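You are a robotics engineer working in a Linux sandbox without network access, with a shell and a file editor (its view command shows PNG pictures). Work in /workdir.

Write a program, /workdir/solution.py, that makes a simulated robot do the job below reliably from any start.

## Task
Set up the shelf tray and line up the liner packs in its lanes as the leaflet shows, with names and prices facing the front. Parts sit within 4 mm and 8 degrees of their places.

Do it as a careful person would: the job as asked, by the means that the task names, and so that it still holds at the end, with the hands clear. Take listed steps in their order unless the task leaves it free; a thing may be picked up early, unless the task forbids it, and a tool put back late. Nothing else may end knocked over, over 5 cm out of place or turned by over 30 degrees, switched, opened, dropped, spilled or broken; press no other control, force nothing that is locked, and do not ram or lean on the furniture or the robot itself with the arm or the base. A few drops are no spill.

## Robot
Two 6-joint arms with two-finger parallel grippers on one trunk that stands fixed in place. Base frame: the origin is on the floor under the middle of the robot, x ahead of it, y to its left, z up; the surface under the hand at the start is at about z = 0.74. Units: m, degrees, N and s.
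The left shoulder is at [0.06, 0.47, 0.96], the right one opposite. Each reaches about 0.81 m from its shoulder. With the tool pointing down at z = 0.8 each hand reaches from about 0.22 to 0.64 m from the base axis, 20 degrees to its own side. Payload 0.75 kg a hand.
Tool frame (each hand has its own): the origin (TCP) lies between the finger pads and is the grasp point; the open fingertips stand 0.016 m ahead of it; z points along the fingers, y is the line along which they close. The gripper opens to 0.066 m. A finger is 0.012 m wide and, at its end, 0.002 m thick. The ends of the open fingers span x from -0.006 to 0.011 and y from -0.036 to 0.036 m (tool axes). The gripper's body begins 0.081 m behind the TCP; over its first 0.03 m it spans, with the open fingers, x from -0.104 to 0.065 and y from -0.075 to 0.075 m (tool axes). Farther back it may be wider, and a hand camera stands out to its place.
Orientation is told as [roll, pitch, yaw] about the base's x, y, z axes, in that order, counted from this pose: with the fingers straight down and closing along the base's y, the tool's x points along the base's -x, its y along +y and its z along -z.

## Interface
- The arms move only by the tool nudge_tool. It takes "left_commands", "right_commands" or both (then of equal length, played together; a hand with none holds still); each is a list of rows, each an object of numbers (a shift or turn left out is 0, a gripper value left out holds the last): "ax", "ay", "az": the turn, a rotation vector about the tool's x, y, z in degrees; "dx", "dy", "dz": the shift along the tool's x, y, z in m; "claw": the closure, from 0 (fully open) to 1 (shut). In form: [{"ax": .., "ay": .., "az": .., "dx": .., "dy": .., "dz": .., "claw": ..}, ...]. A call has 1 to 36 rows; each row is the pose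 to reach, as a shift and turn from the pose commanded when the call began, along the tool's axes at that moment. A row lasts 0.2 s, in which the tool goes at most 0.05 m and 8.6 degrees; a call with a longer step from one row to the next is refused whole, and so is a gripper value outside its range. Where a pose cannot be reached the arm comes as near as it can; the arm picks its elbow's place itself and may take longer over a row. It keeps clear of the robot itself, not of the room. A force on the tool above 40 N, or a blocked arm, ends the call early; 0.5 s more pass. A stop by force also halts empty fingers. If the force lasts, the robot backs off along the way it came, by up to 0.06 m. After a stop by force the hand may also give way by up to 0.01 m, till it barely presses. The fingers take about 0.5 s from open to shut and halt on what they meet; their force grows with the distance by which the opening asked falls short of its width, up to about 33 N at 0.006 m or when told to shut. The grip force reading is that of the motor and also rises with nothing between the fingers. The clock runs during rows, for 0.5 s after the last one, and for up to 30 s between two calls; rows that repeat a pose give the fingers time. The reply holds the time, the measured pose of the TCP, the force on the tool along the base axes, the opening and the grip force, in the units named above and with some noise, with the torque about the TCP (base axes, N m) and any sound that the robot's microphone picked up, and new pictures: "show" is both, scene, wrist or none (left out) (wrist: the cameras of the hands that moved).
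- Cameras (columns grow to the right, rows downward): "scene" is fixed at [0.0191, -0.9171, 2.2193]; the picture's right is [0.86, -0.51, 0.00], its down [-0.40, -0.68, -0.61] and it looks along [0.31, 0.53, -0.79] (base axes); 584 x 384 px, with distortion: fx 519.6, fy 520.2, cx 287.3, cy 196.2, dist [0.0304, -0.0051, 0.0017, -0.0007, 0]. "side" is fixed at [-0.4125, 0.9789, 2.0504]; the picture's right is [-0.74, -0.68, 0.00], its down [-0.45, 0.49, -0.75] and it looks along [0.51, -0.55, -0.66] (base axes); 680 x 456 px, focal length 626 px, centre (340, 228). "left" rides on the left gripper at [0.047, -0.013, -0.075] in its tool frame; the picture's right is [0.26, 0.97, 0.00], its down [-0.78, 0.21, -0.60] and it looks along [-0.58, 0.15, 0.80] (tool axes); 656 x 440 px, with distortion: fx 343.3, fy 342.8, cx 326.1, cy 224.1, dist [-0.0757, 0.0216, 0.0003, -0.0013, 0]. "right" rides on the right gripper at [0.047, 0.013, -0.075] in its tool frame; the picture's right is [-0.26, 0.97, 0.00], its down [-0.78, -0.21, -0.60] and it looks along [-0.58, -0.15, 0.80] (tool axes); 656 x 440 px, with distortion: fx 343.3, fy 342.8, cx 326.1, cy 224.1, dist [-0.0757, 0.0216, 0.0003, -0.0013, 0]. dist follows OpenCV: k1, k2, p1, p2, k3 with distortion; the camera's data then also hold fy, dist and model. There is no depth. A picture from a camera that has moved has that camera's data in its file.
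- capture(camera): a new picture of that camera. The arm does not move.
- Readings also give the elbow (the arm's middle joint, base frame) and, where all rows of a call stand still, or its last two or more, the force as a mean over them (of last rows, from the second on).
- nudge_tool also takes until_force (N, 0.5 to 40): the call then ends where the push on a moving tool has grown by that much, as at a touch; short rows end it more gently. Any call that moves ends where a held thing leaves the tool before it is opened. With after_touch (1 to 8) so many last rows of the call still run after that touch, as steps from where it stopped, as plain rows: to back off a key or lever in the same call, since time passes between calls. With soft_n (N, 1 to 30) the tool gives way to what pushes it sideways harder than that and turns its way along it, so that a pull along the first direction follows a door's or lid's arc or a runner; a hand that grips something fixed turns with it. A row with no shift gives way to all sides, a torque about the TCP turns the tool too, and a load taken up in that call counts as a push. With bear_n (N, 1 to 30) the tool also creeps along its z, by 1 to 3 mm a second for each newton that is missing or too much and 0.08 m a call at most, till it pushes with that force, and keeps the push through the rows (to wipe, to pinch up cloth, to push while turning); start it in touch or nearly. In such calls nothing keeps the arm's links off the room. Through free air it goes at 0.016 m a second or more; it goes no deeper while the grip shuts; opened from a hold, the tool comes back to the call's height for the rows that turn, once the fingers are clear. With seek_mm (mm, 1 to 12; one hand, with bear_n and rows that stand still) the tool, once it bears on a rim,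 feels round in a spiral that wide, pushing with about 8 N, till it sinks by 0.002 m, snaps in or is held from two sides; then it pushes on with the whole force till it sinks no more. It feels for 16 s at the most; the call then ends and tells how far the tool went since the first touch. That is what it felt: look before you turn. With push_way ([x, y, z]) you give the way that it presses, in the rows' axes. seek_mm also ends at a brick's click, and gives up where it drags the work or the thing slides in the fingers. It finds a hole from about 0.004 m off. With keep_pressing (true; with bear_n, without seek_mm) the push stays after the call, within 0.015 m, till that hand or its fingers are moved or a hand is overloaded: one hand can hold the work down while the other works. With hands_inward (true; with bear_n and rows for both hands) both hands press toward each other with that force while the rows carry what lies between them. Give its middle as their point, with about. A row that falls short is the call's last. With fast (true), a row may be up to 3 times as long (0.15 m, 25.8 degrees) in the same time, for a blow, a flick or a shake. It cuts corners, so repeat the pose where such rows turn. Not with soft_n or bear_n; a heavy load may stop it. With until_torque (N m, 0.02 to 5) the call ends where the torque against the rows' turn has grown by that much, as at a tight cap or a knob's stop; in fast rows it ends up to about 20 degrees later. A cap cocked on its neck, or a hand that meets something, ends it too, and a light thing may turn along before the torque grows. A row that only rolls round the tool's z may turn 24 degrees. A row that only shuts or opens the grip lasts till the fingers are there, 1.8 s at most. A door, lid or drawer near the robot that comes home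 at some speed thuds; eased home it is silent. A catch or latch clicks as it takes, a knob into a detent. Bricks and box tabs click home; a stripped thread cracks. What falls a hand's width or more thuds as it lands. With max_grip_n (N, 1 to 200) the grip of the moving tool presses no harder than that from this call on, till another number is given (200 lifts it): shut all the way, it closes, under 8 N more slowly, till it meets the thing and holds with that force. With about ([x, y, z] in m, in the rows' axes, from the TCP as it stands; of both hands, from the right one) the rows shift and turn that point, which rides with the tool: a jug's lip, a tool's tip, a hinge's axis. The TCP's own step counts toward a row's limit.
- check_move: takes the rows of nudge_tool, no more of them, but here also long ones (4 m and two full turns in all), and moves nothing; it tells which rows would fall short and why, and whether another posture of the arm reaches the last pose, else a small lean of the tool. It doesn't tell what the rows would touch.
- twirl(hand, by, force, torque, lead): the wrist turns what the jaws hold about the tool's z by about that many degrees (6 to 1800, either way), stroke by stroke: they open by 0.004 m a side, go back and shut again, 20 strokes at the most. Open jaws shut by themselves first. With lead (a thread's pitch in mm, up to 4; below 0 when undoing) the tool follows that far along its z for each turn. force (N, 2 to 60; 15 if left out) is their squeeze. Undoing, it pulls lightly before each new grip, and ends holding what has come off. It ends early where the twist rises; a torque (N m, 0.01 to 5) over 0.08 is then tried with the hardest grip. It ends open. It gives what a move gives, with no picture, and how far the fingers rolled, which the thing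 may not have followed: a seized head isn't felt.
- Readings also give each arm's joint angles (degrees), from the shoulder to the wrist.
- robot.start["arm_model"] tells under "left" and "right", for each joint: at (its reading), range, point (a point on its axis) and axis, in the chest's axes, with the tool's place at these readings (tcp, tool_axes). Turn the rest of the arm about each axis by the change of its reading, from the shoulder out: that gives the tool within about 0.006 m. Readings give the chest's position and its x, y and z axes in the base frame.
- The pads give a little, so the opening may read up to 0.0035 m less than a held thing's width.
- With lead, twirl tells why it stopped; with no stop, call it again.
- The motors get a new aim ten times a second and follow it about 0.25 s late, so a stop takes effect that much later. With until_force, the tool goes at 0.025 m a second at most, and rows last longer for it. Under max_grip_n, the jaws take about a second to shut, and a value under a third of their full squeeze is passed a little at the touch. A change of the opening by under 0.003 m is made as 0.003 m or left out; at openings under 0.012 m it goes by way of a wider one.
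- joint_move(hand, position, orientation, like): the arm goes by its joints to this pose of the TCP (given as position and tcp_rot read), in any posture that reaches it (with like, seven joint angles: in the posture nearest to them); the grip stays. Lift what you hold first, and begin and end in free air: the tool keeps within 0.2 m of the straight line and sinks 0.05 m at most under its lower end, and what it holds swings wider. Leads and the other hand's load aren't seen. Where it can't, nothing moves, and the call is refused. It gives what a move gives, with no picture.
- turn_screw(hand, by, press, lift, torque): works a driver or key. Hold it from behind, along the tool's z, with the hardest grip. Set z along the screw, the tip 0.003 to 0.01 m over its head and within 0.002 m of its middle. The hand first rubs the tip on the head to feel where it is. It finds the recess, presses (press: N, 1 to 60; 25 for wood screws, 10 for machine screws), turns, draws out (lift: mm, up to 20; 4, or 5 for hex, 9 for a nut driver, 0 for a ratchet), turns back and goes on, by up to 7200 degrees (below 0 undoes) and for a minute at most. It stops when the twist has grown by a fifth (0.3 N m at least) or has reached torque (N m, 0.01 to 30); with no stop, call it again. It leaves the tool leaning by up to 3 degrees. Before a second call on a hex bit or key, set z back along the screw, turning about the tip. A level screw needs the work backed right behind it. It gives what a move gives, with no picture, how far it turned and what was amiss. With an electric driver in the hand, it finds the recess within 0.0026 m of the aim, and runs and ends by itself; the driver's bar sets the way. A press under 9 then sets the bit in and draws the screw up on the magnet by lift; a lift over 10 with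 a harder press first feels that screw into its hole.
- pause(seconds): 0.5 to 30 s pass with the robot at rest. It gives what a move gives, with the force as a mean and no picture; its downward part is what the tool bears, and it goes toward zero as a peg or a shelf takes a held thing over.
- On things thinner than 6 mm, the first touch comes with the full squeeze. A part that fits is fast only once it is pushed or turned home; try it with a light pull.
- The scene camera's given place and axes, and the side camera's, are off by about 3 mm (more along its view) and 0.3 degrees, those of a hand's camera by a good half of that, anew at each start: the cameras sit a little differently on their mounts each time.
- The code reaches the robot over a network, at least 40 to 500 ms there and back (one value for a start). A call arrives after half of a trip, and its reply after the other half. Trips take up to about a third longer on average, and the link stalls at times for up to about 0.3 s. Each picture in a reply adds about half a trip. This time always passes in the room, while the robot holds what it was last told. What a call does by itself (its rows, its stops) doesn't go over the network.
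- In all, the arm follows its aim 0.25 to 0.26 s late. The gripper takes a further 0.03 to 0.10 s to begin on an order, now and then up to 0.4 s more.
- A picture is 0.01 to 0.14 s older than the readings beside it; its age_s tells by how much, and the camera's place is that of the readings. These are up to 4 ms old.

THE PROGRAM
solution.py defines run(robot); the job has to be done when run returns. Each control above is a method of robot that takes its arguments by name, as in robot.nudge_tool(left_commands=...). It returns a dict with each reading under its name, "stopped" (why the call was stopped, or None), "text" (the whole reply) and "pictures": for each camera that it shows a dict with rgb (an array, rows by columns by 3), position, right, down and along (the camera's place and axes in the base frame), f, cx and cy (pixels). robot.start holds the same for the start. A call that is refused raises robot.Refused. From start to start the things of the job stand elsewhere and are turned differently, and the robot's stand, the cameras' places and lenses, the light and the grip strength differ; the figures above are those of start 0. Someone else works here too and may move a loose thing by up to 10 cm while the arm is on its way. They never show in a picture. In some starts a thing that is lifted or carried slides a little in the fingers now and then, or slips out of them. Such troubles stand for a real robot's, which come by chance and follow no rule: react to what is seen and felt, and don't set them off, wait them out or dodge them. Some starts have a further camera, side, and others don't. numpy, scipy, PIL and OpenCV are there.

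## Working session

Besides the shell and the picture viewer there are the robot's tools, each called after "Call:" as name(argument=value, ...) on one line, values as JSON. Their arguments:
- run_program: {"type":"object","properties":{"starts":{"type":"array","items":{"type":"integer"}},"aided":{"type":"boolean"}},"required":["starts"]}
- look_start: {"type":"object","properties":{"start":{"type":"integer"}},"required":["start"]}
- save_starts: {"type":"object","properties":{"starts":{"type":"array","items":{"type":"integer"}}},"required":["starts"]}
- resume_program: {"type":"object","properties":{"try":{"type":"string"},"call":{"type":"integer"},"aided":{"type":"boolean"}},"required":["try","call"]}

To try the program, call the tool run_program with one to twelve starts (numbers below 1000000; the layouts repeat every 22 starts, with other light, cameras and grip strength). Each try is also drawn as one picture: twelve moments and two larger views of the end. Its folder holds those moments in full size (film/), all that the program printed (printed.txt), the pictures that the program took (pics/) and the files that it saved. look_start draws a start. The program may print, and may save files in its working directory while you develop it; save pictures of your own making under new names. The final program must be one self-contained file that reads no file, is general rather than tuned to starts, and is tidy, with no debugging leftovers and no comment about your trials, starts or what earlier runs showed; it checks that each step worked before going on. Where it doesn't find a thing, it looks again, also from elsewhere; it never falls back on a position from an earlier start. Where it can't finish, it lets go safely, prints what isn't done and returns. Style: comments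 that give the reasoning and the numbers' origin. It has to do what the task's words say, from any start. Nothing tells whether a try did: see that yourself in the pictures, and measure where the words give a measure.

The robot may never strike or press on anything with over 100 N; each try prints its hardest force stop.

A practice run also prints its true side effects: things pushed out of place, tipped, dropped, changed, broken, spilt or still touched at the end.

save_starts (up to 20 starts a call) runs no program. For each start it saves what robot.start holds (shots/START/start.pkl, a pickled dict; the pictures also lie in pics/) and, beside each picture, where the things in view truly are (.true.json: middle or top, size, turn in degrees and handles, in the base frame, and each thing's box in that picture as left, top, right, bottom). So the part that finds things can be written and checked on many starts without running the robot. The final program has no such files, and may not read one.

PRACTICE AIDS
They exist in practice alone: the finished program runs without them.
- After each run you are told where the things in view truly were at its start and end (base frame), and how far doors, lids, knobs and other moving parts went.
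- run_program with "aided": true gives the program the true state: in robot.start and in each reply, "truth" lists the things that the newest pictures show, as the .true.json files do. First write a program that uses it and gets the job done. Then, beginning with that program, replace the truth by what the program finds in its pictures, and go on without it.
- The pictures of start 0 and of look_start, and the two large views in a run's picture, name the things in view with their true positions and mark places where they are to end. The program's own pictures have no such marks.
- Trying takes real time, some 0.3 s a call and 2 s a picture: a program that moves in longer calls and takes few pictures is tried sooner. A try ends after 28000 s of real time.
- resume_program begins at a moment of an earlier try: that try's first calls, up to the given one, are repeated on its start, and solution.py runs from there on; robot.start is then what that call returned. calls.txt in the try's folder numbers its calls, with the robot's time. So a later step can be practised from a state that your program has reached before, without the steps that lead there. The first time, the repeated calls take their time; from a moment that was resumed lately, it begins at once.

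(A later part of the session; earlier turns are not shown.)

View /workdir/v/a.png

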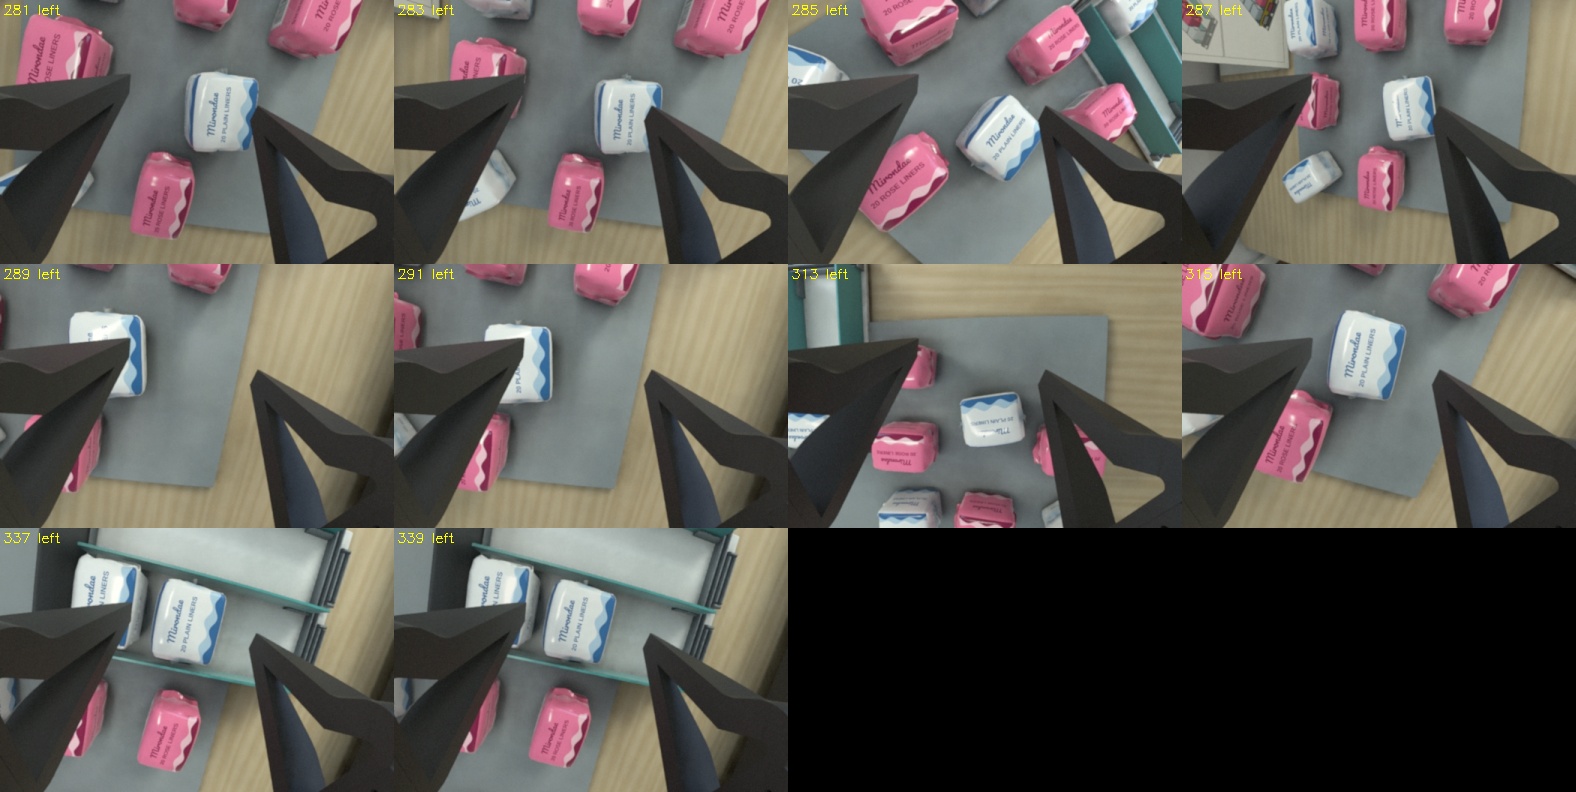

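```bash
cd /workdir; wc -l src/*; cat src/a_geo.py src/b_shape.py src/c_models.py
```

```text
   69 src/a_geo.py
  125 src/b_shape.py
  127 src/c_models.py
  284 src/d_fit.py
  128 src/e_find.py
  275 src/f_arm.py
  692 src/g_job.py
 1700 total
import copy
import itertools

import cv2
import numpy as np
from scipy.optimize import least_squares
from scipy.spatial import ConvexHull
from scipy.spatial.transform import Rotation

# ---------------------------------------------------------------- poses (4 x 4 matrices, m)

MM = 0.001
DEG = np.pi / 180
X, Y, Z = np.eye(3)
DOWN = np.diag([-1.0, 1.0, -1.0])       # the tool's axes at roll, pitch and yaw 0


def turn(axis, degrees):
    return cv2.Rodrigues(np.asarray(axis, float) * degrees * DEG)[0]


def rotvec(R):
    return Rotation.from_matrix(R).as_rotvec()


def pose(R=np.eye(3), t=(0, 0, 0)):
    T = np.eye(4)
    T[:3, :3], T[:3, 3] = R, t
    return T


def shift(x=0.0, y=0.0, z=0.0):
    return pose(t=(x, y, z))


def flat(x, y, z, yaw=0.0):
    return pose(turn(Z, yaw), (x, y, z))


def inv(T):
    return pose(T[:3, :3].T, -T[:3, :3].T @ T[:3, 3])


def apply(T, points):
    return np.asarray(points) @ T[:3, :3].T + T[:3, 3]


def step(x):
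    """The pose for a shift x[:3] and a turn x[3:] (m, rad)."""
    return pose(turn(x[3:], 1 / DEG), x[:3])


def difference(A, B):
    """Shift and turn from A to B, in A's axes."""
    D = inv(A) @ B
    return np.r_[D[:3, 3], rotvec(D[:3, :3])]


def yaw_of(T):
    return np.arctan2(T[1, 0], T[0, 0]) / DEG


def unit(v):
    return v / np.linalg.norm(v, axis=-1, keepdims=True)


def spread(shift_mm, turn_deg):
    """The covariance of a pose from its standard deviations, each one number or one per axis."""
    return np.diag(np.r_[np.ones(3) * shift_mm * MM, np.ones(3) * turn_deg * DEG] ** 2 + 1e-14)


# ---------------------------------------------------------------- shapes

# Colours as the hands' cameras show them. Only ratios are used, so light and colour cast drop out.
COLOURS = {
    "white": (185, 195, 205), "shade": (115, 122, 132), "rail": (68, 75, 85), "mat": (105, 115, 130),
    "rim": (105, 85, 55), "table": (150, 132, 100), "leaflet": (160, 160, 150), "robot": (28, 28, 30),
    "teal": (32, 70, 78), "yellow": (90, 78, 30), "rose": (120, 58, 82), "black": (33, 37, 45),
    "plain": (142, 146, 152), "film": (150, 150, 150),
}
COLOUR_NAMES = list(COLOURS)
LOG_COLOURS = np.log(np.array(list(COLOURS.values()), float) + 10)


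def contrast(own, behind):
    """The change of log colour across an outline; zero where it doesn't show reliably."""
    change = LOG_COLOURS[COLOUR_NAMES.index(behind)] - LOG_COLOURS[COLOUR_NAMES.index(own)]
    if own in ("rim", "shade", "film"):                         # side faces and packs: their look varies
        return 0 * change
    if behind == "film" and own not in ("teal", "yellow", "black"):
        return 0 * change
    if own in ("rail", "mat"):                                  # lit bevels are as grey as the mat
        return change * (behind in {"rail": ["white"], "mat": ["rim", "table"]}[own])
    if {own, behind} & {"teal", "yellow", "rose"}:              # glossy: light or dark by the angle, but of one hue
        change = change - change.mean()
    return change * (np.linalg.norm(change) > 0.3)


CONTRAST = np.array([[contrast(own, behind) for behind in COLOURS] for own in COLOURS])


def box(x, y, z):
    """Corners of a box from its ranges in mm."""
    return np.array(list(itertools.product(x, y, z)), float) * MM


class Shape:
    """Convex solids, each given by its corners and a colour name."""

    def __init__(self, solids, spacing=8 * MM):
        planes, edges = [], []
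        for k, (points, _) in enumerate(solids):
            hull = ConvexHull(points)
            planes.append(np.unique(np.round(hull.equations, 7) + 0.0, axis=0))
            for i, neighbours in enumerate(hull.neighbors):
                for corner, j in enumerate(neighbours):
                    n1, n2 = hull.equations[[i, j], :3]
                    if j > i and n1 @ n2 < 1 - 1e-8:
                        a, b = points[np.delete(hull.simplices[i], corner)]
                        edges.append((a, b, n1, n2, k))
        most = max(map(len, planes))
        self.planes = np.array([np.resize(p, (most, 4)) for p in planes], np.float32)
        self.low = np.array([p.min(0) for p, _ in solids], np.float32)
        self.high = np.array([p.max(0) for p, _ in solids], np.float32)
        self.colour = np.array([COLOUR_NAMES.index(c) for _, c in solids])
        self.a, self.b, self.n1, self.n2, self.solid = map(np.array, zip(*edges))
        self.corners = np.concatenate([p for p, _ in solids])
        self.samples = np.concatenate([np.linspace(a, b, int(np.linalg.norm(b - a) / spacing) + 2)
                                       for a, b in zip(self.a, self.b)])
        self.middle = (self.low.min(0) + self.high.max(0)) / 2
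        self.half = self.high.max(0) - self.middle

    def cast(self, origin, rays):
        """Distance along each ray to the first solid hit, and that solid's colour."""
        origin, rays = origin.astype(np.float32), rays.astype(np.float32) + 1e-12
        distance, colour = np.full(len(rays), np.inf), np.full(len(rays), -1)
        near, far = 0, np.inf
        for i in range(3):
            t0 = (self.low[:, i] - origin[i]) / rays[:, i, None]
            t1 = (self.high[:, i] - origin[i]) / rays[:, i, None]
            near, far = np.maximum(near, np.minimum(t0, t1)), np.minimum(far, np.maximum(t0, t1))
        r, k = np.nonzero(near <= far)
        slope = (self.planes[k, :, :3] @ rays[r, :, None])[..., 0] + 1e-12
        t = -(self.planes[..., :3] @ origin + self.planes[..., 3])[k] / slope
        enter = np.where(slope < 0, t, -np.inf).max(1, initial=-np.inf)
        hit = np.nonzero((enter < np.where(slope > 0, t, np.inf).min(1, initial=np.inf)) & (enter > 0))[0]
        hit = hit[np.argsort(-enter[hit])]
        distance[r[hit]], colour[r[hit]] = enter[hit], self.colour[k[hit]]
        return distance, colour

    def clearance(self, points, enough):
        """A lower bound on the points' distance from the shape (negative inside), up to enough."""
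        points = points[(np.abs(points - self.middle) < self.half + enough).all(1)]
        heights = points @ self.planes[..., :3].transpose(0, 2, 1) + self.planes[:, None, :, 3]
        return heights.max(2).min(initial=enough)


class Frame:
    """A pose T in its parent frame, with a shape if it is a thing."""

    def __init__(self, T, parent=None, shape=None):
        self.T, self.parent, self.shape = T, parent, shape

    def world(self):
        return self.T if self.parent is None else self.parent.world() @ self.T

    def within(self, other):
        return self is other or (self.parent is not None and self.parent.within(other))

    def put(self, T, parent=None):
        """Sets the pose in the base frame, and the frame that it rides with from here on."""
        self.T, self.parent = T if parent is None else inv(parent.world()) @ T, parent


def cast(things, origin, rays):
    """Distance along each ray to the first thing hit, and the colour there."""
    distance, colour = np.full(len(rays), np.inf), np.full(len(rays), -1)
    for thing in things:
        T = thing.world()
        d, c = thing.shape.cast(apply(inv(T), origin), rays @ T[:3, :3])
        nearer = d < distance
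        distance[nearer], colour[nearer] = d[nearer], c[nearer]
    return distance, colour


def clearance(movers, things, enough=0.02):
    """The least distance between two groups of things, up to enough."""
    for thing in things:
        to_thing = inv(thing.world())
        for mover in movers:
            T, a, b = to_thing @ mover.world(), mover.shape, thing.shape
            if (np.abs(apply(T, a.middle) - b.middle) < b.half + np.abs(T[:3, :3]) @ a.half + enough).all():
                enough = min(b.clearance(apply(T, a.samples), enough), a.clearance(apply(inv(T), b.corners), enough))
    return enough


# ---------------------------------------------------------------- the kit (mm, measured in close-up pictures)

MAT_TOP = 0.748                 # m; the mat is 8 mm thick and lies on the table
FLOOR, RAIL_TOP = 5.5, 17.6     # above the tray's underside
BACK_X, FENCE_X, TICKET_X = 137.9, -122.0, -136.8       # the cross slots, from the tray's middle
LANE = 88.4                     # from divider to divider
PACK_X = (97.0, 37.8, -21.4, -80.6)                     # four packs spread evenly over a lane, as drawn
KINDS = {                       # length, thickness, height, colour
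    "back plate": (192, 3, 70, "black"), "divider": (245, 3, 42, "teal"), "fence": (192, 3, 38, "yellow"),
    "plain ticket": (56, 3, 36, "plain"), "rose ticket": (56, 3, 36, "rose"),
    "plain pack": (73, 51, 59, "film"), "rose pack": (73, 51, 59, "film"),
}


def part_shape(kind, standing):
    """A part's solids; on the mat, the blocks of its stand and their shade hide a plate's lowest 10 mm."""
    length, thickness, height, colour = KINDS[kind]
    x, y = np.array([-0.5, 0.5]) * length, np.array([-0.5, 0.5]) * thickness
    solids = [(box(x, y, (0, height)), colour)]
    if colour == "black":       # its glossy top edge shows light or dark, so the outline is put halfway across it
        solids = [(np.r_[box(x, y, (0, height - 5)), box(x, (0,), (height,))], colour)]
    if colour == "plain":       # only its top edge and its printed face are lighter than the mat
        solids = [(box(x, y, (0, height)), "shade"), (box(x * 1.001, y * 1.01, (height, height + 0.1)), "white"),
                  (box(x * 1.001, (y[0] - 0.1, y[0]), (0, height - 0.1)), colour)]
    if standing and colour != "film":
        solids.append((box(x * 1.005, y * 1.2, (0, 10)), "film"))
    return Shape(solids)


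SHAPES = {(kind, standing): part_shape(kind, standing) for kind in KINDS for standing in (False, True)}


class Part(Frame):
    """A plate, ticket or pack. Origin: the middle of its underside; x runs along it; any print faces -y."""

    def __init__(self, kind, T, standing=True):
        super().__init__(T, None, SHAPES[kind, standing])
        self.kind, self.is_pack = kind, kind.endswith("pack")
        self.length, self.thickness, self.height = np.array(KINDS[kind][:3]) * MM

    def ends(self):
        """The ends of its underside, in its parent's frame."""
        return apply(self.T, box((-0.5, 0.5), (0,), (0,)) * self.length / MM)


def tray_shape():
    def rail(x, y, bevel, bevel_height):
        inner = [(a + bevel, b - bevel) for a, b in (sorted(x), sorted(y))]
        return np.r_[box(x, y, (FLOOR, RAIL_TOP - bevel_height)), box(*inner, (RAIL_TOP,))], "rail"

    def slot_floor(x, y):
        return box(x, y, (FLOOR, FLOOR + 0.5)), "rail"

    solids = [(box((-145.7, 145.3), (-102, 102), (FLOOR - 0.1, FLOOR)), "white"),
              (box((-145.68, 145.28), (-101.98, 101.98), (0, FLOOR - 0.2)), "shade")]
    for x, y, half in ((BACK_X, 0, 97.5), (FENCE_X, 0, 97.5), (TICKET_X, LANE / 2, 29.3), (TICKET_X, -LANE / 2, 29.3)):
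        solids.append(slot_floor((x - 4, x + (10 if y else 4)), (y - half, y + half)))
        for s in (-1, 1):
            solids.append(rail((x + 2 * s, x + 5.85 * s), (y - half, y + half), 1.6, 2.5))
            solids.append(rail((x - 5.9, x + 5.9), (y + half * s, y + (half + 3.85) * s), 1.6, 2.5))
    for y, x in itertools.product((-LANE, 0, LANE), ((-116, -84.7), (100.5, 132))):
        solids.append(slot_floor(x, (y - 2, y + 2)))
        solids += [rail(x, (y + 1.8 * s, y + 4.75 * s), 1.3, 3.2) for s in (-1, 1)]
    return Shape(solids)


def mat_shape():
    """The mat, the table round it and the leaflet that leans behind it; origin in the middle of its top."""
    return Shape([(box((-169.7, 169.7), (-430, 430), (-0.1, 0)), "mat"),
                  (box((-169.68, 169.68), (-429.98, 429.98), (-8, -0.2)), "rim"),
                  (box((169.7, 182), (-430, 430), (-8, -7)), "shade"),
                  (box((-340, 300), (-900, 600), (-40, -8)), "table"),
                  (np.r_[box((178, 183), (-205, 205), (-8,)), box((258, 263), (-205, 205), (265,))], "leaflet")], 1.0)


PRINTS = {                      # the film, the light wave, the dark wave and lettering
    "plain pack": ((205, 220, 235), (125, 170, 215), (25, 75, 150)),
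    "rose pack": ((230, 100, 150), (232, 175, 205), (125, 25, 65)),
}


def pack_print(kind, blur, pitch):
    """Points on a pack's domed top and their colours: the name, a line of text and two waves at the front."""
    x, y = np.meshgrid(np.arange(-36, 36.1, 0.5), np.arange(-28, 28.1, 0.5))
    film, light, dark = np.array(PRINTS[kind], float)
    rgb = np.ones(x.shape + (3,)) * film
    rgb[(np.abs(x) < 18.4) & (np.abs(y - 8.8) < 2.5)] += 0.47 * (dark - film)
    rgb[(np.abs(x) < 25.1) & (np.abs(y + 0.8) < 1.9)] += 0.4 * (dark - film)
    rgb[y < -13.3 - 1.8 * np.cos((x + 7.2) * 2 * np.pi / 23.7)] = light
    rgb[y < -18.4 + 1.8 * np.cos((x + 2.5) * 2 * np.pi / 23.7)] = dark
    rgb = cv2.GaussianBlur(rgb, (0, 0), 2 * blur)
    n = round(2 * pitch)
    x, y, rgb = (a[12:97:n, 12:133:n] for a in (x, y, rgb))     # 6 mm clear of the rounded edges
    return np.dstack([x, y, 62.2 - 3.0 * (x / 36) ** 2 - 3.7 * (y / 25) ** 2]) * MM, rgb


def tint(kind, rgb):
    """How strongly pixels have the hue of a pack's print, whatever the light: blue over red, or red over green."""
    more, less = (2, 0) if kind == "plain pack" else (0, 1)
    return np.log((rgb[..., more] + 10) / (rgb[..., less] + 10))


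# ---------------------------------------------------------------- the hand (mm, tool axes)

def finger_shapes(side):
    """The wedge of a finger and its knuckle, from the pad's place (side: +1 or -1 along y)."""
    wedge = np.r_[box((-1.55, 8.4), (0, 1.8), (16,)),
                  np.array([(-20.75, 5.2, -38), (15.4, 5.2, -38), (19.1, 25.4, -38), (-10, 25.4, -38)]) * MM]
    knuckle = [box((6, 25), (4, 28), (-64, -45)), np.r_[wedge[4:], box((-28, 16), (7, 32), (-81,))]]
    return [Shape([(p * (1, side, 1), "robot") for p in solids], spacing)
            for solids, spacing in (([wedge], 2 * MM), (knuckle, 8 * MM))]


FINGERS = {side: finger_shapes(side) for side in (-1, 1)}
TIP = np.array([3.4, 0, 16]) * MM       # between the ends of the fingers
OPEN = 0.066
# The body as the robot's description bounds it, the camera beside it, and the wrist behind both.
BODY = Shape([(box((-104, 65), (-75, 75), (-125, -81)), "robot"), (box((48, 68), (-35, 35), (-81, -76)), "robot"),
              (box((-50, 60), (-45, 45), (-230, -125)), "robot")], 12 * MM)
LINK = Shape([(box((-20, 320), (-45, 45), (-45, 45)), "robot")], 20 * MM)       # upper arm or forearm


def camera_mount(side):
    """The described place of a hand's camera (side: +1 left, -1 right)."""
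    return pose(turn(Z, 165.15 * side) @ turn(Y, 36.62) @ turn(Z, -90), np.array([47.2, -12.45 * side, -75.45]) * MM)
```

```bash
cd /workdir; cat src/d_fit.py src/e_find.py
```

```text
# ---------------------------------------------------------------- fitting shapes to pictures

def camera_pose(picture):
    axes = np.array([picture["right"], picture["down"], picture["along"]], float).T
    return pose(Rotation.from_matrix(axes).as_matrix(), picture["position"])


class View:
    """A picture with its lens and the frame of its camera."""

    def __init__(self, picture, frame=None):
        self.frame = frame or Frame(camera_pose(picture))
        self.f = np.array([picture["f"], picture.get("fy", picture["f"])], float)
        self.centre = np.array([picture["cx"], picture["cy"]], float)
        self.dist = np.array(picture.get("dist", np.zeros(5)), float)
        self.rgb = cv2.GaussianBlur(np.asarray(picture["rgb"], np.float32), (0, 0), 0.7)
        self.free = np.ones(self.rgb.shape[:2], bool)

    def eye(self):
        return self.frame.world()[:3, 3]

    def pixels(self, local):
        depth = np.maximum(local[..., 2], 1e-3)
        x, y = local[..., 0] / depth, local[..., 1] / depth
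        k1, k2, p1, p2, k3 = self.dist
        r2 = np.minimum(x * x + y * y, 2)       # the lens polynomial only holds inside the picture
        radial = 1 + r2 * (k1 + r2 * (k2 + r2 * k3))
        u = x * radial + 2 * p1 * x * y + p2 * (r2 + 2 * x * x)
        v = y * radial + 2 * p2 * x * y + p1 * (r2 + 2 * y * y)
        return np.stack([u, v], -1) * self.f + self.centre

    def project(self, points):
        return self.pixels(apply(inv(self.frame.world()), points))

    def rays(self, uv):
        K = np.array([[self.f[0], 0, self.centre[0]], [0, self.f[1], self.centre[1]], [0, 0, 1]])
        xy = cv2.undistortPoints(np.asarray(uv, float).reshape(-1, 1, 2), K, self.dist).reshape(-1, 2)
        return np.c_[xy, np.ones(len(xy))] @ self.frame.world()[:3, :3].T

    def shows(self, uv, margin=3):
        h, w = self.free.shape
        u, v = uv[..., 0], uv[..., 1]
        inside = (u > margin) & (u < w - 1 - margin) & (v > margin) & (v < h - 1 - margin)
        return inside & self.free[np.clip(v, 0, h - 1).astype(int), np.clip(u, 0, w - 1).astype(int)]

    def sees(self, points, things):
        """Which of the points are in the picture and not behind one of the things."""
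        return self.shows(self.project(points)) & (cast(things, self.eye(), points - self.eye())[0] > 0.99)

    def colours(self, things, pitch):
        """The colour that the things give to every pitch-th pixel, or -1."""
        h, w = self.free.shape
        grid = np.stack(np.meshgrid(np.arange(pitch // 2, w, pitch), np.arange(pitch // 2, h, pitch)), -1)
        return cast(things, self.eye(), self.rays(grid))[1].reshape(grid.shape[:2])

    def hide(self, things, margin=6):
        """Leaves the pixels of these things out of all measurements."""
        hit = (self.colours(things, 4) >= 0).astype(np.uint8)
        hit = cv2.resize(hit, self.free.shape[::-1], interpolation=cv2.INTER_NEAREST)
        self.free &= cv2.dilate(hit, np.ones((2 * margin + 1,) * 2)) == 0


def sample(image, uv):
    uv = uv.astype(np.float32)
    return cv2.remap(image, uv[..., 0], uv[..., 1], cv2.INTER_LINEAR, borderMode=cv2.BORDER_REPLICATE)


def evolve(score, first, later, rounds):
    """A random search for the best of six standard normal numbers; score(candidates, round) rates many at once."""
    random = np.random.default_rng(0)
    candidates = random.normal(size=(first, 6))
    candidates[0] = 0
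    for k in range(rounds):
        best = candidates[np.argsort(0.5 * (candidates ** 2).sum(1) - score(candidates, k))[:30]]
        # New candidates lie round the best ones, scattered as these differ among themselves.
        a, b, c = (best[random.integers(n, size=later)] for n in (15, 30, 30))
        candidates = np.r_[best, a + 0.5 * (b - c) + random.normal(size=a.shape) * 0.1 * 0.78 ** k]
    return best[0]


class Outline:
    """Points on the visible outlines of some things, with the change of colour expected across them."""

    def __init__(self, view, things, scene):
        self.view, self.things = view, things
        found = [self.silhouette(i) for i in range(len(things))]
        self.thing, self.local, along, outward, own = (np.concatenate(column) for column in zip(*found))
        if not len(own):
            return
        points = self.points()
        uv = view.project(points)
        tangent = view.project(points + 1e-4 * along) - uv
        normal = unit(tangent[:, ::-1] * (1, -1) + 1e-12)
        normal *= np.sign(((view.project(points + 1e-4 * outward) - uv) * normal).sum(1))[:, None]
        depth = apply(inv(view.frame.world()), points)[:, 2]
        # One ray just inside the outline tells that it is visible, two outside what lies behind it.
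        rays = view.rays(np.concatenate([uv + k * normal for k in (-0.3, 1.0, 2.5)]))
        distance, colour = (a.reshape(3, -1) for a in cast(scene, view.eye(), rays))
        keep = ((colour[0] == own) & (np.abs(distance[0] - depth) < 0.01 + 0.03 * depth) & (colour[1] >= 0)
                & (colour[1] == colour[2]) & (distance[1] > depth - 0.006) & CONTRAST[own, colour[1]].any(1))
        self.thing, self.local, self.normal = self.thing[keep], self.local[keep], normal[keep]
        self.contrast = CONTRAST[own, colour[1]][keep]

    def silhouette(self, i, spacing=4):
        shape, T = self.things[i].shape, self.things[i].world()
        to_camera = inv(self.view.frame.world()) @ T
        sight = inv(to_camera)[:3, 3] - shape.a
        edges = np.nonzero(((sight * shape.n1).sum(1) > 0) != ((sight * shape.n2).sum(1) > 0))[0]
        run = shape.b - shape.a
        counts = (np.linalg.norm(run[edges], axis=1) / (0.7 * MM)).astype(int) + 1
        e, n = np.repeat(edges, counts), np.repeat(counts, counts)
        along = (np.arange(len(e)) - np.repeat(np.cumsum(counts) - counts, counts) + 0.5) / n
        local = shape.a[e] + along[:, None] * run[e]
        seen = apply(to_camera, local)
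        uv = self.view.pixels(seen)
        length = np.linalg.norm(self.view.pixels(apply(to_camera, local + run[e] / n[:, None])) - uv, axis=1)
        length = np.minimum(length, spacing) * (self.view.shows(uv) & (seen[:, 2] > 0.02))
        pick = np.nonzero(np.diff(np.cumsum(length) // spacing, prepend=0))[0]
        e = e[pick]
        return (np.full(len(e), i), local[pick], unit(run[e]) @ T[:3, :3].T,
                (shape.n1[e] + shape.n2[e]) @ T[:3, :3].T, shape.colour[shape.solid[e]])

    def points(self):
        T = np.array([thing.world() for thing in self.things])[self.thing]
        return np.einsum("nij,nj->ni", T[:, :3, :3], self.local) + T[:, :3, 3]

    def linearise(self, frame):
        """The points' pixels, and their change (n, 2, 6) with a small step of a frame."""
        points, T = self.points(), frame.world()
        uv = self.view.project(points)
        by_shift = np.stack([(self.view.project(points + 1e-6 * e) - uv) / 1e-6 for e in np.eye(3)], -1)
        by_turn = np.cross((points - T[:3, 3])[:, None], by_shift)
        sign = -1 if self.view.frame.within(frame) and not self.things[0].within(frame) else 1
        return uv, sign * np.concatenate([by_shift @ T[:3, :3], by_turn @ T[:3, :3]], -1)

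    def measure(self, reach):
        """Finds the edge that goes with each point, up to reach pixels off, and how clear it is (0 to 1)."""
        uv = self.view.project(self.points())
        offsets = np.arange(-reach - 1, reach + 1.01, 0.5)
        line = uv[:, None] + offsets[:, None] * self.normal[:, None]
        rgb, way = sample(self.view.rgb, line), unit(self.contrast)[:, None]
        # The ratio of colours picks the edge in any light; their difference places it without bias.
        ratio = (np.log((rgb[:, 4:] + 10) / (rgb[:, :-4] + 10)) * way).sum(2) * self.view.shows(line[:, 2:-2], 1)
        slope = ((rgb[:, 4:] - rgb[:, :-4]) / (rgb[:, -1:] + 10) * way).sum(2)
        offsets, rows = offsets[2:-2], np.arange(len(uv))
        j = (ratio * np.exp(-0.5 * (offsets / reach) ** 2)).argmax(1)
        for _ in range(2):
            j = np.clip(j, 1, len(offsets) - 2)
            j = j - 1 + np.argmax([slope[rows, j + k] for k in (-1, 0, 1)], 0)
        peak = (j > 0) & (j < len(offsets) - 1)
        j = np.clip(j, 1, len(offsets) - 2)
        a, b, c = (slope[rows, j + k] for k in (-1, 0, 1))
        offset = offsets[j] + 0.5 * np.clip(0.5 * (a - c) / np.minimum(a - 2 * b + c, -1e-8), -1, 1)
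        self.edge = uv + offset[:, None] * self.normal
        strength = ratio[rows, j] / np.linalg.norm(self.contrast, axis=1)
        self.clarity = np.clip(4 * strength, 0, 1) * peak * (ratio[rows, j] > 0.05)

    def misfit(self):
        return ((self.view.project(self.points()) - self.edge) * self.normal).sum(1)


class Fit:
    """Moves a frame, within its prior covariance, so that the things' outlines lie on the picture's edges.

    The frame is that of the things or of the camera. It is put back unless the fit is good: share is the part
    of the outline that lies on an edge, count the number of such points.
    """

    def __init__(self, view, things, scene, frame, prior, least=0.6):
        self.view, self.frame, self.start = view, frame, frame.T
        self.root, self.covariance = np.linalg.cholesky(prior), prior
        self.share = self.count = 0
        slack = 1.75 if COLOUR_NAMES.index("black") in things[0].shape.colour else 1     # glossy black edges wander
        for reach in (None, 5, 3.5, 2.5, 2):
            if reach in (None, 5, 2.5):
                self.outline = Outline(view, things, scene)
            if len(self.outline.thing) < 12:
                break
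            self.refine(reach * slack) if reach else self.search()
        else:
            on_edge = (np.abs(self.outline.misfit()) < 1.2 * slack) & (self.outline.clarity > 0.3)
            self.share, self.count = on_edge.mean(), on_edge.sum()
        self.moved = difference(self.start, frame.T)
        self.good = self.share >= least and self.count >= 20
        if not self.good:
            frame.T = self.start

    def search(self):
        """Scores random poses from the whole prior, on ever sharper pictures."""
        uv, J = self.outline.linearise(self.frame)
        k = np.unique(np.linspace(0, len(uv) - 1, 250).astype(int))
        uv, J, contrast, normal = uv[k], J[k] @ self.root, self.outline.contrast[k], self.outline.normal[k]
        way = contrast / (contrast ** 2).sum(1)[:, None]
        weights = np.c_[way * normal[:, :1], way * normal[:, 1:]].astype(np.float32)
        scatter = np.sqrt(6 * np.mean(J ** 2))
        logs, (h, w) = np.log(self.view.rgb + 10), self.view.free.shape

        def score(candidates, k):
            blur = max(min(scatter / 4, 6) * 0.78 ** k, 1.3)
            image = cv2.GaussianBlur(logs, (0, 0), blur)
            gradient = np.dstack([cv2.Sobel(image, -1, 1, 0), cv2.Sobel(image, -1, 0, 1)]) * self.view.free[..., None]
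            gradient[[0, -1]] = gradient[:, [0, -1]] = 0
            u = np.clip(uv[:, 0] + candidates @ J[:, 0].T + 0.5, 0, w - 1).astype(int)
            v = np.clip(uv[:, 1] + candidates @ J[:, 1].T + 0.5, 0, h - 1).astype(int)
            # Sobel's gain is 8; a blurred edge of the expected contrast has the slope 0.4 / blur.
            match = np.einsum("pnc,nc->pn", gradient[v, u], weights) * (blur / 3.2)
            return np.clip(match, -0.15, 0.6).sum(1)

        if scatter > 1.5:
            self.frame.T = self.start @ step(self.root @ evolve(score, 3000 if scatter > 10 else 800, 600, 8))

    def refine(self, reach):
        outline = self.outline
        outline.measure(reach)
        for _ in range(4):
            uv, J = outline.linearise(self.frame)
            J, r = np.einsum("ni,nik->nk", outline.normal, J) @ self.root, ((uv - outline.edge) * outline.normal).sum(1)
            # Neighbouring points err alike, so each counts as if it were half the reach off.
            w = outline.clarity / (1 + (r / (0.3 * reach)) ** 2) ** 2 / (0.5 * reach) ** 2
            left = np.linalg.inv(np.eye(6) + J.T @ (J * w[:, None]))
            slope = np.linalg.solve(self.root, difference(self.start, self.frame.T)) + J.T @ (w * r)
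            self.frame.T = self.frame.T @ step(-self.root @ left @ slope)
        self.covariance = self.root @ left @ self.root.T


def fit_print(view, pack, scene, prior, least_seen=0.6):
    """Moves a pack so that the print on its top matches the picture. Returns the correlation, or 0 if poor."""
    root, start, others = np.linalg.cholesky(prior), pack.world(), [t for t in scene if t is not pack]
    to_camera = inv(view.frame.world()) @ start
    pixels_per_mm = view.f[0] * MM / np.linalg.norm(apply(to_camera, pack.height * Z))

    def matcher(blur, pitch, at, channel, waves_only=False):
        points, rgb = (a.reshape(-1, 3) for a in pack_print(pack.kind, blur, pitch))
        seen = view.sees(apply(start @ step(root @ at), points), others)
        if seen.mean() < least_seen * (0.5 if waves_only else 1):
            return None
        points, expected = points[seen], channel(rgb[seen])
        image = channel(cv2.GaussianBlur(view.rgb, (0, 0), 0.8 * blur * pixels_per_mm))
        # Light falls unevenly on the dome: plain slopes are taken out of both picture and print.
        across = points[:, 1:2] == np.unique(points[:, 1]) if waves_only else np.c_[np.ones(len(points)), points[:, 1]]
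        slopes = np.linalg.qr(np.c_[across, points[:, 0]])[0]
        # Behind the waves nothing is printed lighter than the film, so what is lighter there is a highlight.
        lettered = points[:, 1] > -9 * MM
        film = lettered & (expected >= np.median(expected[lettered]))
        expected = unit(expected - slopes @ (slopes.T @ expected))

        def compare(candidates):
            x = candidates @ root.T
            moved = points @ Rotation.from_rotvec(x[:, 3:]).as_matrix().transpose(0, 2, 1) + x[:, None, :3]
            values = sample(image, view.pixels(apply(to_camera, moved))).astype(float)
            values[:, lettered] = np.minimum(values[:, lettered], np.median(values[:, film], 1, keepdims=True))
            return unit(values - values @ slopes @ slopes.T + 1e-9), expected
        return compare

    # Hue tells the print from other edges; green, which is sharper, then places it.
    by_hue = matcher(2.0, 3.0, np.zeros(6), lambda rgb: -tint(pack.kind, rgb))
    if not by_hue:
        return 0
    found = evolve(lambda candidates, _: 200 * np.dot(*by_hue(candidates)), 800, 200, 8)
    by_green = matcher(1.2, 1.5, found, lambda rgb: rgb[..., 1])
    if not by_green:
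        return 0

    def residuals(candidates):
        values, expected = by_green(candidates)
        return np.c_[30 * (values - expected * (values @ expected)[:, None]), 0.25 * candidates]

    def slopes(z):
        return (residuals(z + 0.03 * np.eye(6)) - residuals(z - 0.03 * np.eye(6))).T / 0.06

    # The loss discounts highlights on the film.
    found = least_squares(lambda z: residuals(z[None])[0], found, slopes, loss="soft_l1", f_scale=0.3, max_nfev=15).x
    # A straight coloured edge can match the stripes of the print, but not what varies along them.
    by_waves = matcher(1.2, 1.5, found, lambda rgb: -tint(pack.kind, rgb), waves_only=True)
    if not by_waves:
        return 0
    hue, green, waves = (np.dot(*compare(found[None]))[0] for compare in (by_hue, by_green, by_waves))
    match = (hue + green) / 2
    if match < 0.62 or waves < 0.35:
        return 0
    pack.put(start @ step(root @ found), pack.parent)
    return match


# ---------------------------------------------------------------- finding things without a guess

def ground(centre, half, pitch, z):
    """A level grid of points; columns run along x and rows along y."""
    x, y = np.meshgrid(*(c + np.arange(-h, h, pitch) for c, h in zip(centre, half)))
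    return np.dstack([x, y, np.full(x.shape, z)])


def sweep(image, template, grid, yaws, least):
    """Places in a picture from above where a template matches, best first: (correlation, pose on the mat)."""
    size, found = int(np.hypot(*image.shape)), []
    grain = np.random.default_rng(0).normal(0, 0.25 * template.std(), (size, size))    # faint patterns mustn't match
    for yaw in yaws:
        M = cv2.getRotationMatrix2D((image.shape[1] / 2, image.shape[0] / 2), float(yaw), 1)
        M[:, 2] += (size - np.array(image.shape[::-1])) / 2
        turned = cv2.warpAffine(image, M, (size, size), borderValue=float(np.median(image))) + grain
        match = cv2.matchTemplate(turned.astype(np.float32), template.astype(np.float32), cv2.TM_CCOEFF_NORMED)
        for v, u in zip(*np.nonzero((match > least) & (match == cv2.dilate(match, np.ones((9, 9)))))):
            column, row = cv2.invertAffineTransform(M) @ np.r_[(u, v) + (np.array(template.shape[::-1]) - 1) / 2, 1]
            x, y, _ = grid[0, 0] + column * (grid[0, 1] - grid[0, 0]) + row * (grid[1, 0] - grid[0, 0])
            found.append((match[v, u], flat(x, y, MAT_TOP, yaw)))
    return sorted(found, key=lambda f: -f[0])


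def find_tray(view, tray, scene):
    """Looks for the empty tray and moves it there. It faces the robot, so 30 degrees either way will do."""
    pitch = 4 * MM
    model = ground((0, 0), (0.162, 0.118), pitch / 2, 0)
    colour = tray.shape.cast(5 * Z, model.reshape(-1, 3) - 5 * Z)[1].reshape(model.shape[:2])
    template = LOG_COLOURS[np.where(colour < 0, COLOUR_NAMES.index("mat"), colour), 2]
    template = cv2.resize(cv2.GaussianBlur(template, (0, 0), 1.5), None, fx=0.5, fy=0.5, interpolation=cv2.INTER_AREA)
    grid = ground((0.55, 0), (0.4, 0.6), pitch, MAT_TOP + FLOOR * MM)
    image = np.log(sample(view.rgb[..., 2], view.project(grid)) + 10)
    for _, tray.T in sweep(image, template, grid, range(-30, 31, 3), 0.45)[:12]:
        if Fit(view, [tray], scene, tray, spread((6, 6, 0.1), (0.01, 0.01, 2))).good:
            return True
    return False


ON_MAT = spread((3, 3, 0.3), (0.1, 0.1, 4))


def find_packs(view, scene):
    """Packs whose top is seen steeply enough that it can't be taken for the front, which has the same print."""
    z = MAT_TOP + 60 * MM
    radius = min(view.eye()[2] - z, 0.25)
    grid = ground(view.eye(), (radius + 0.04,) * 2, 1.5 * MM, z)
    uv, candidates, packs = view.project(grid), [], []
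    for kind in PRINTS:
        image = tint(kind, sample(view.rgb, uv)) * view.shows(uv)
        template = tint(kind, pack_print(kind, 1.3, 1.5)[1])
        for match, T in sweep(image, template, grid, np.arange(0, 360, 7.5), 0.6)[:30]:
            candidates.append((match, Part(kind, T @ shift(y=1 * MM))))     # the print's middle is 1 mm ahead
    for _, pack in sorted(candidates, key=lambda c: -c[0]):
        top = apply(pack.T, box((-20, 0, 20), (-15, 0, 15), (60,)))
        known = np.mean(cast(packs, view.eye(), top - view.eye())[1] >= 0) > 0.6
        rosy = np.median(tint("rose pack", sample(view.rgb, view.project(top)[None]))) > 0.3
        if (not known and rosy == (pack.kind == "rose pack") and np.linalg.norm((pack.T[:3, 3] - view.eye())[:2]) < radius
                and fit_print(view, pack, scene, ON_MAT, least_seen=0.9)):
            packs.append(pack)
    return packs


def shows_price(view, ticket):
    """Whether a ticket's -y face is in view and has a price on it: dark between blank margins of the right hue."""
    T = ticket.world()
    price, margins = (sample(view.rgb, view.project(apply(T, box(x, (-1.5,), range(14, 21))))[None]).mean((0, 1))
                      for x in (range(-10, 11), (-23, -22, -21, 21, 22, 23)))
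    return (unit(apply(inv(T), view.eye()))[1] < -0.15 and price[1] < 0.75 * margins[1]
            and (tint("rose pack", margins) > 0.3) == (ticket.kind == "rose ticket"))


def likeness(view, scene):
    """For each colour of the plates, a picture that is high where pixels differ from the mat in that direction."""
    logs = np.log(view.rgb + 10)
    on_mat = view.colours(scene, 8) == COLOUR_NAMES.index("mat")
    red, green, blue = np.moveaxis(logs - np.median(logs[4::8, 4::8][on_mat | (on_mat.sum() < 20)], 0), 2, 0)
    coloured = 1.5 * np.maximum(np.hypot(red - green, blue - green) - 0.12, 0)
    # Wood is yellower than the mat by 0.3 and redder by 0.2, which mustn't count.
    return {"teal": np.maximum(green - red, 0), "yellow": np.maximum(green - blue, 0.3),
            "rose": np.maximum(red - green, 0.2), "black": np.maximum(-green - coloured, 0), "plain": green - coloured}


def face_is(view, plate, like):
    """Whether a plate's face has its colour all over. Seen edge on, a black one mirrors the mat and doesn't pass."""
    uv = view.project(apply(plate.world(), box(np.linspace(-0.45, 0.45, 10) * plate.length / MM, (0,),
                                               np.array([0.5, 0.7, 0.9]) * plate.height / MM)))
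    return np.mean((sample(like, uv[None])[0] > 0.35) | ~view.shows(uv)) > 0.8


def find_plates(view, scene, kinds):
    """Upright plates and tickets: a thin strip of ground above which all is in their colour, from foot to top."""
    plates, images = [], likeness(view, scene)
    grid = ground(view.eye(), (0.36, 0.36), 2 * MM, MAT_TOP)
    for kind in sorted(kinds, key=lambda kind: KINDS[kind][3] in ("black", "plain")):       # hues are surer than greys
        length, _, height, colour = KINDS[kind]
        image = cv2.dilate(images[colour].astype(np.float32), np.ones((3, 3)))
        heights = (height,) if colour == "plain" else (12, 0.7 * height, height)
        pixels = [view.project(grid + z * MM * Z) for z in heights]
        seen = np.all([view.shows(uv) for uv in pixels], 0)
        foot = np.min([sample(image, uv) for uv in pixels], 0)
        strips = cv2.morphologyEx(foot, cv2.MORPH_TOPHAT, np.ones((11, 11))) * seen
        for level in (0.45, 0.3, 0.15):
            count, pieces = cv2.connectedComponents((strips > level).astype(np.uint8))
            for k in np.nonzero(np.bincount(pieces.ravel(), minlength=count)[1:] > 0.4 * length)[0] + 1:
                plate = fit_strip(view, kind, grid[pieces == k][:, :2], scene + plates)
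                if plate and (shows_price(view, plate) if kind.endswith("ticket") else face_is(view, plate, images[colour])):
                    plates.append(plate)
    return plates


def fit_strip(view, kind, points, scene):
    """The plate that stands on a strip of ground, if its outline is there in the picture. Its -y faces the camera."""
    length = KINDS[kind][0]
    along = np.linalg.eigh(np.cov(points.T))[1][:, 1]
    offsets = (points - points.mean(0)) @ np.array([along, along[::-1] * (-1, 1)]).T
    seen, width = np.ptp(offsets, axis=0) / MM
    middle = points.mean(0) + along * (offsets[:, 0].min() + offsets[:, 0].max()) / 2
    along *= np.sign(along[::-1] * (-1, 1) @ (middle - view.eye()[:2]))
    plate = Part(kind, flat(*middle, MAT_TOP, np.arctan2(*along[::-1]) / DEG))
    known = scene[:1] + [thing for thing in scene if isinstance(thing, Part)]       # the tray comes first
    if not (0.65 * length < seen < length + 25 and width < 22) or clearance([plate], known) < 2 * MM:
        return None
    prior = spread((3 + abs(length - seen) / 2, 2 + width / 4, 0.2), (1, 0.1, 400 / seen))
    fit = Fit(view, [plate], scene + [plate], plate, prior, least=0.75)
    return plate if fit.good and fit.covariance[0, 0] < (2 * MM) ** 2 and clearance([plate], known) > 2 * MM else None
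```

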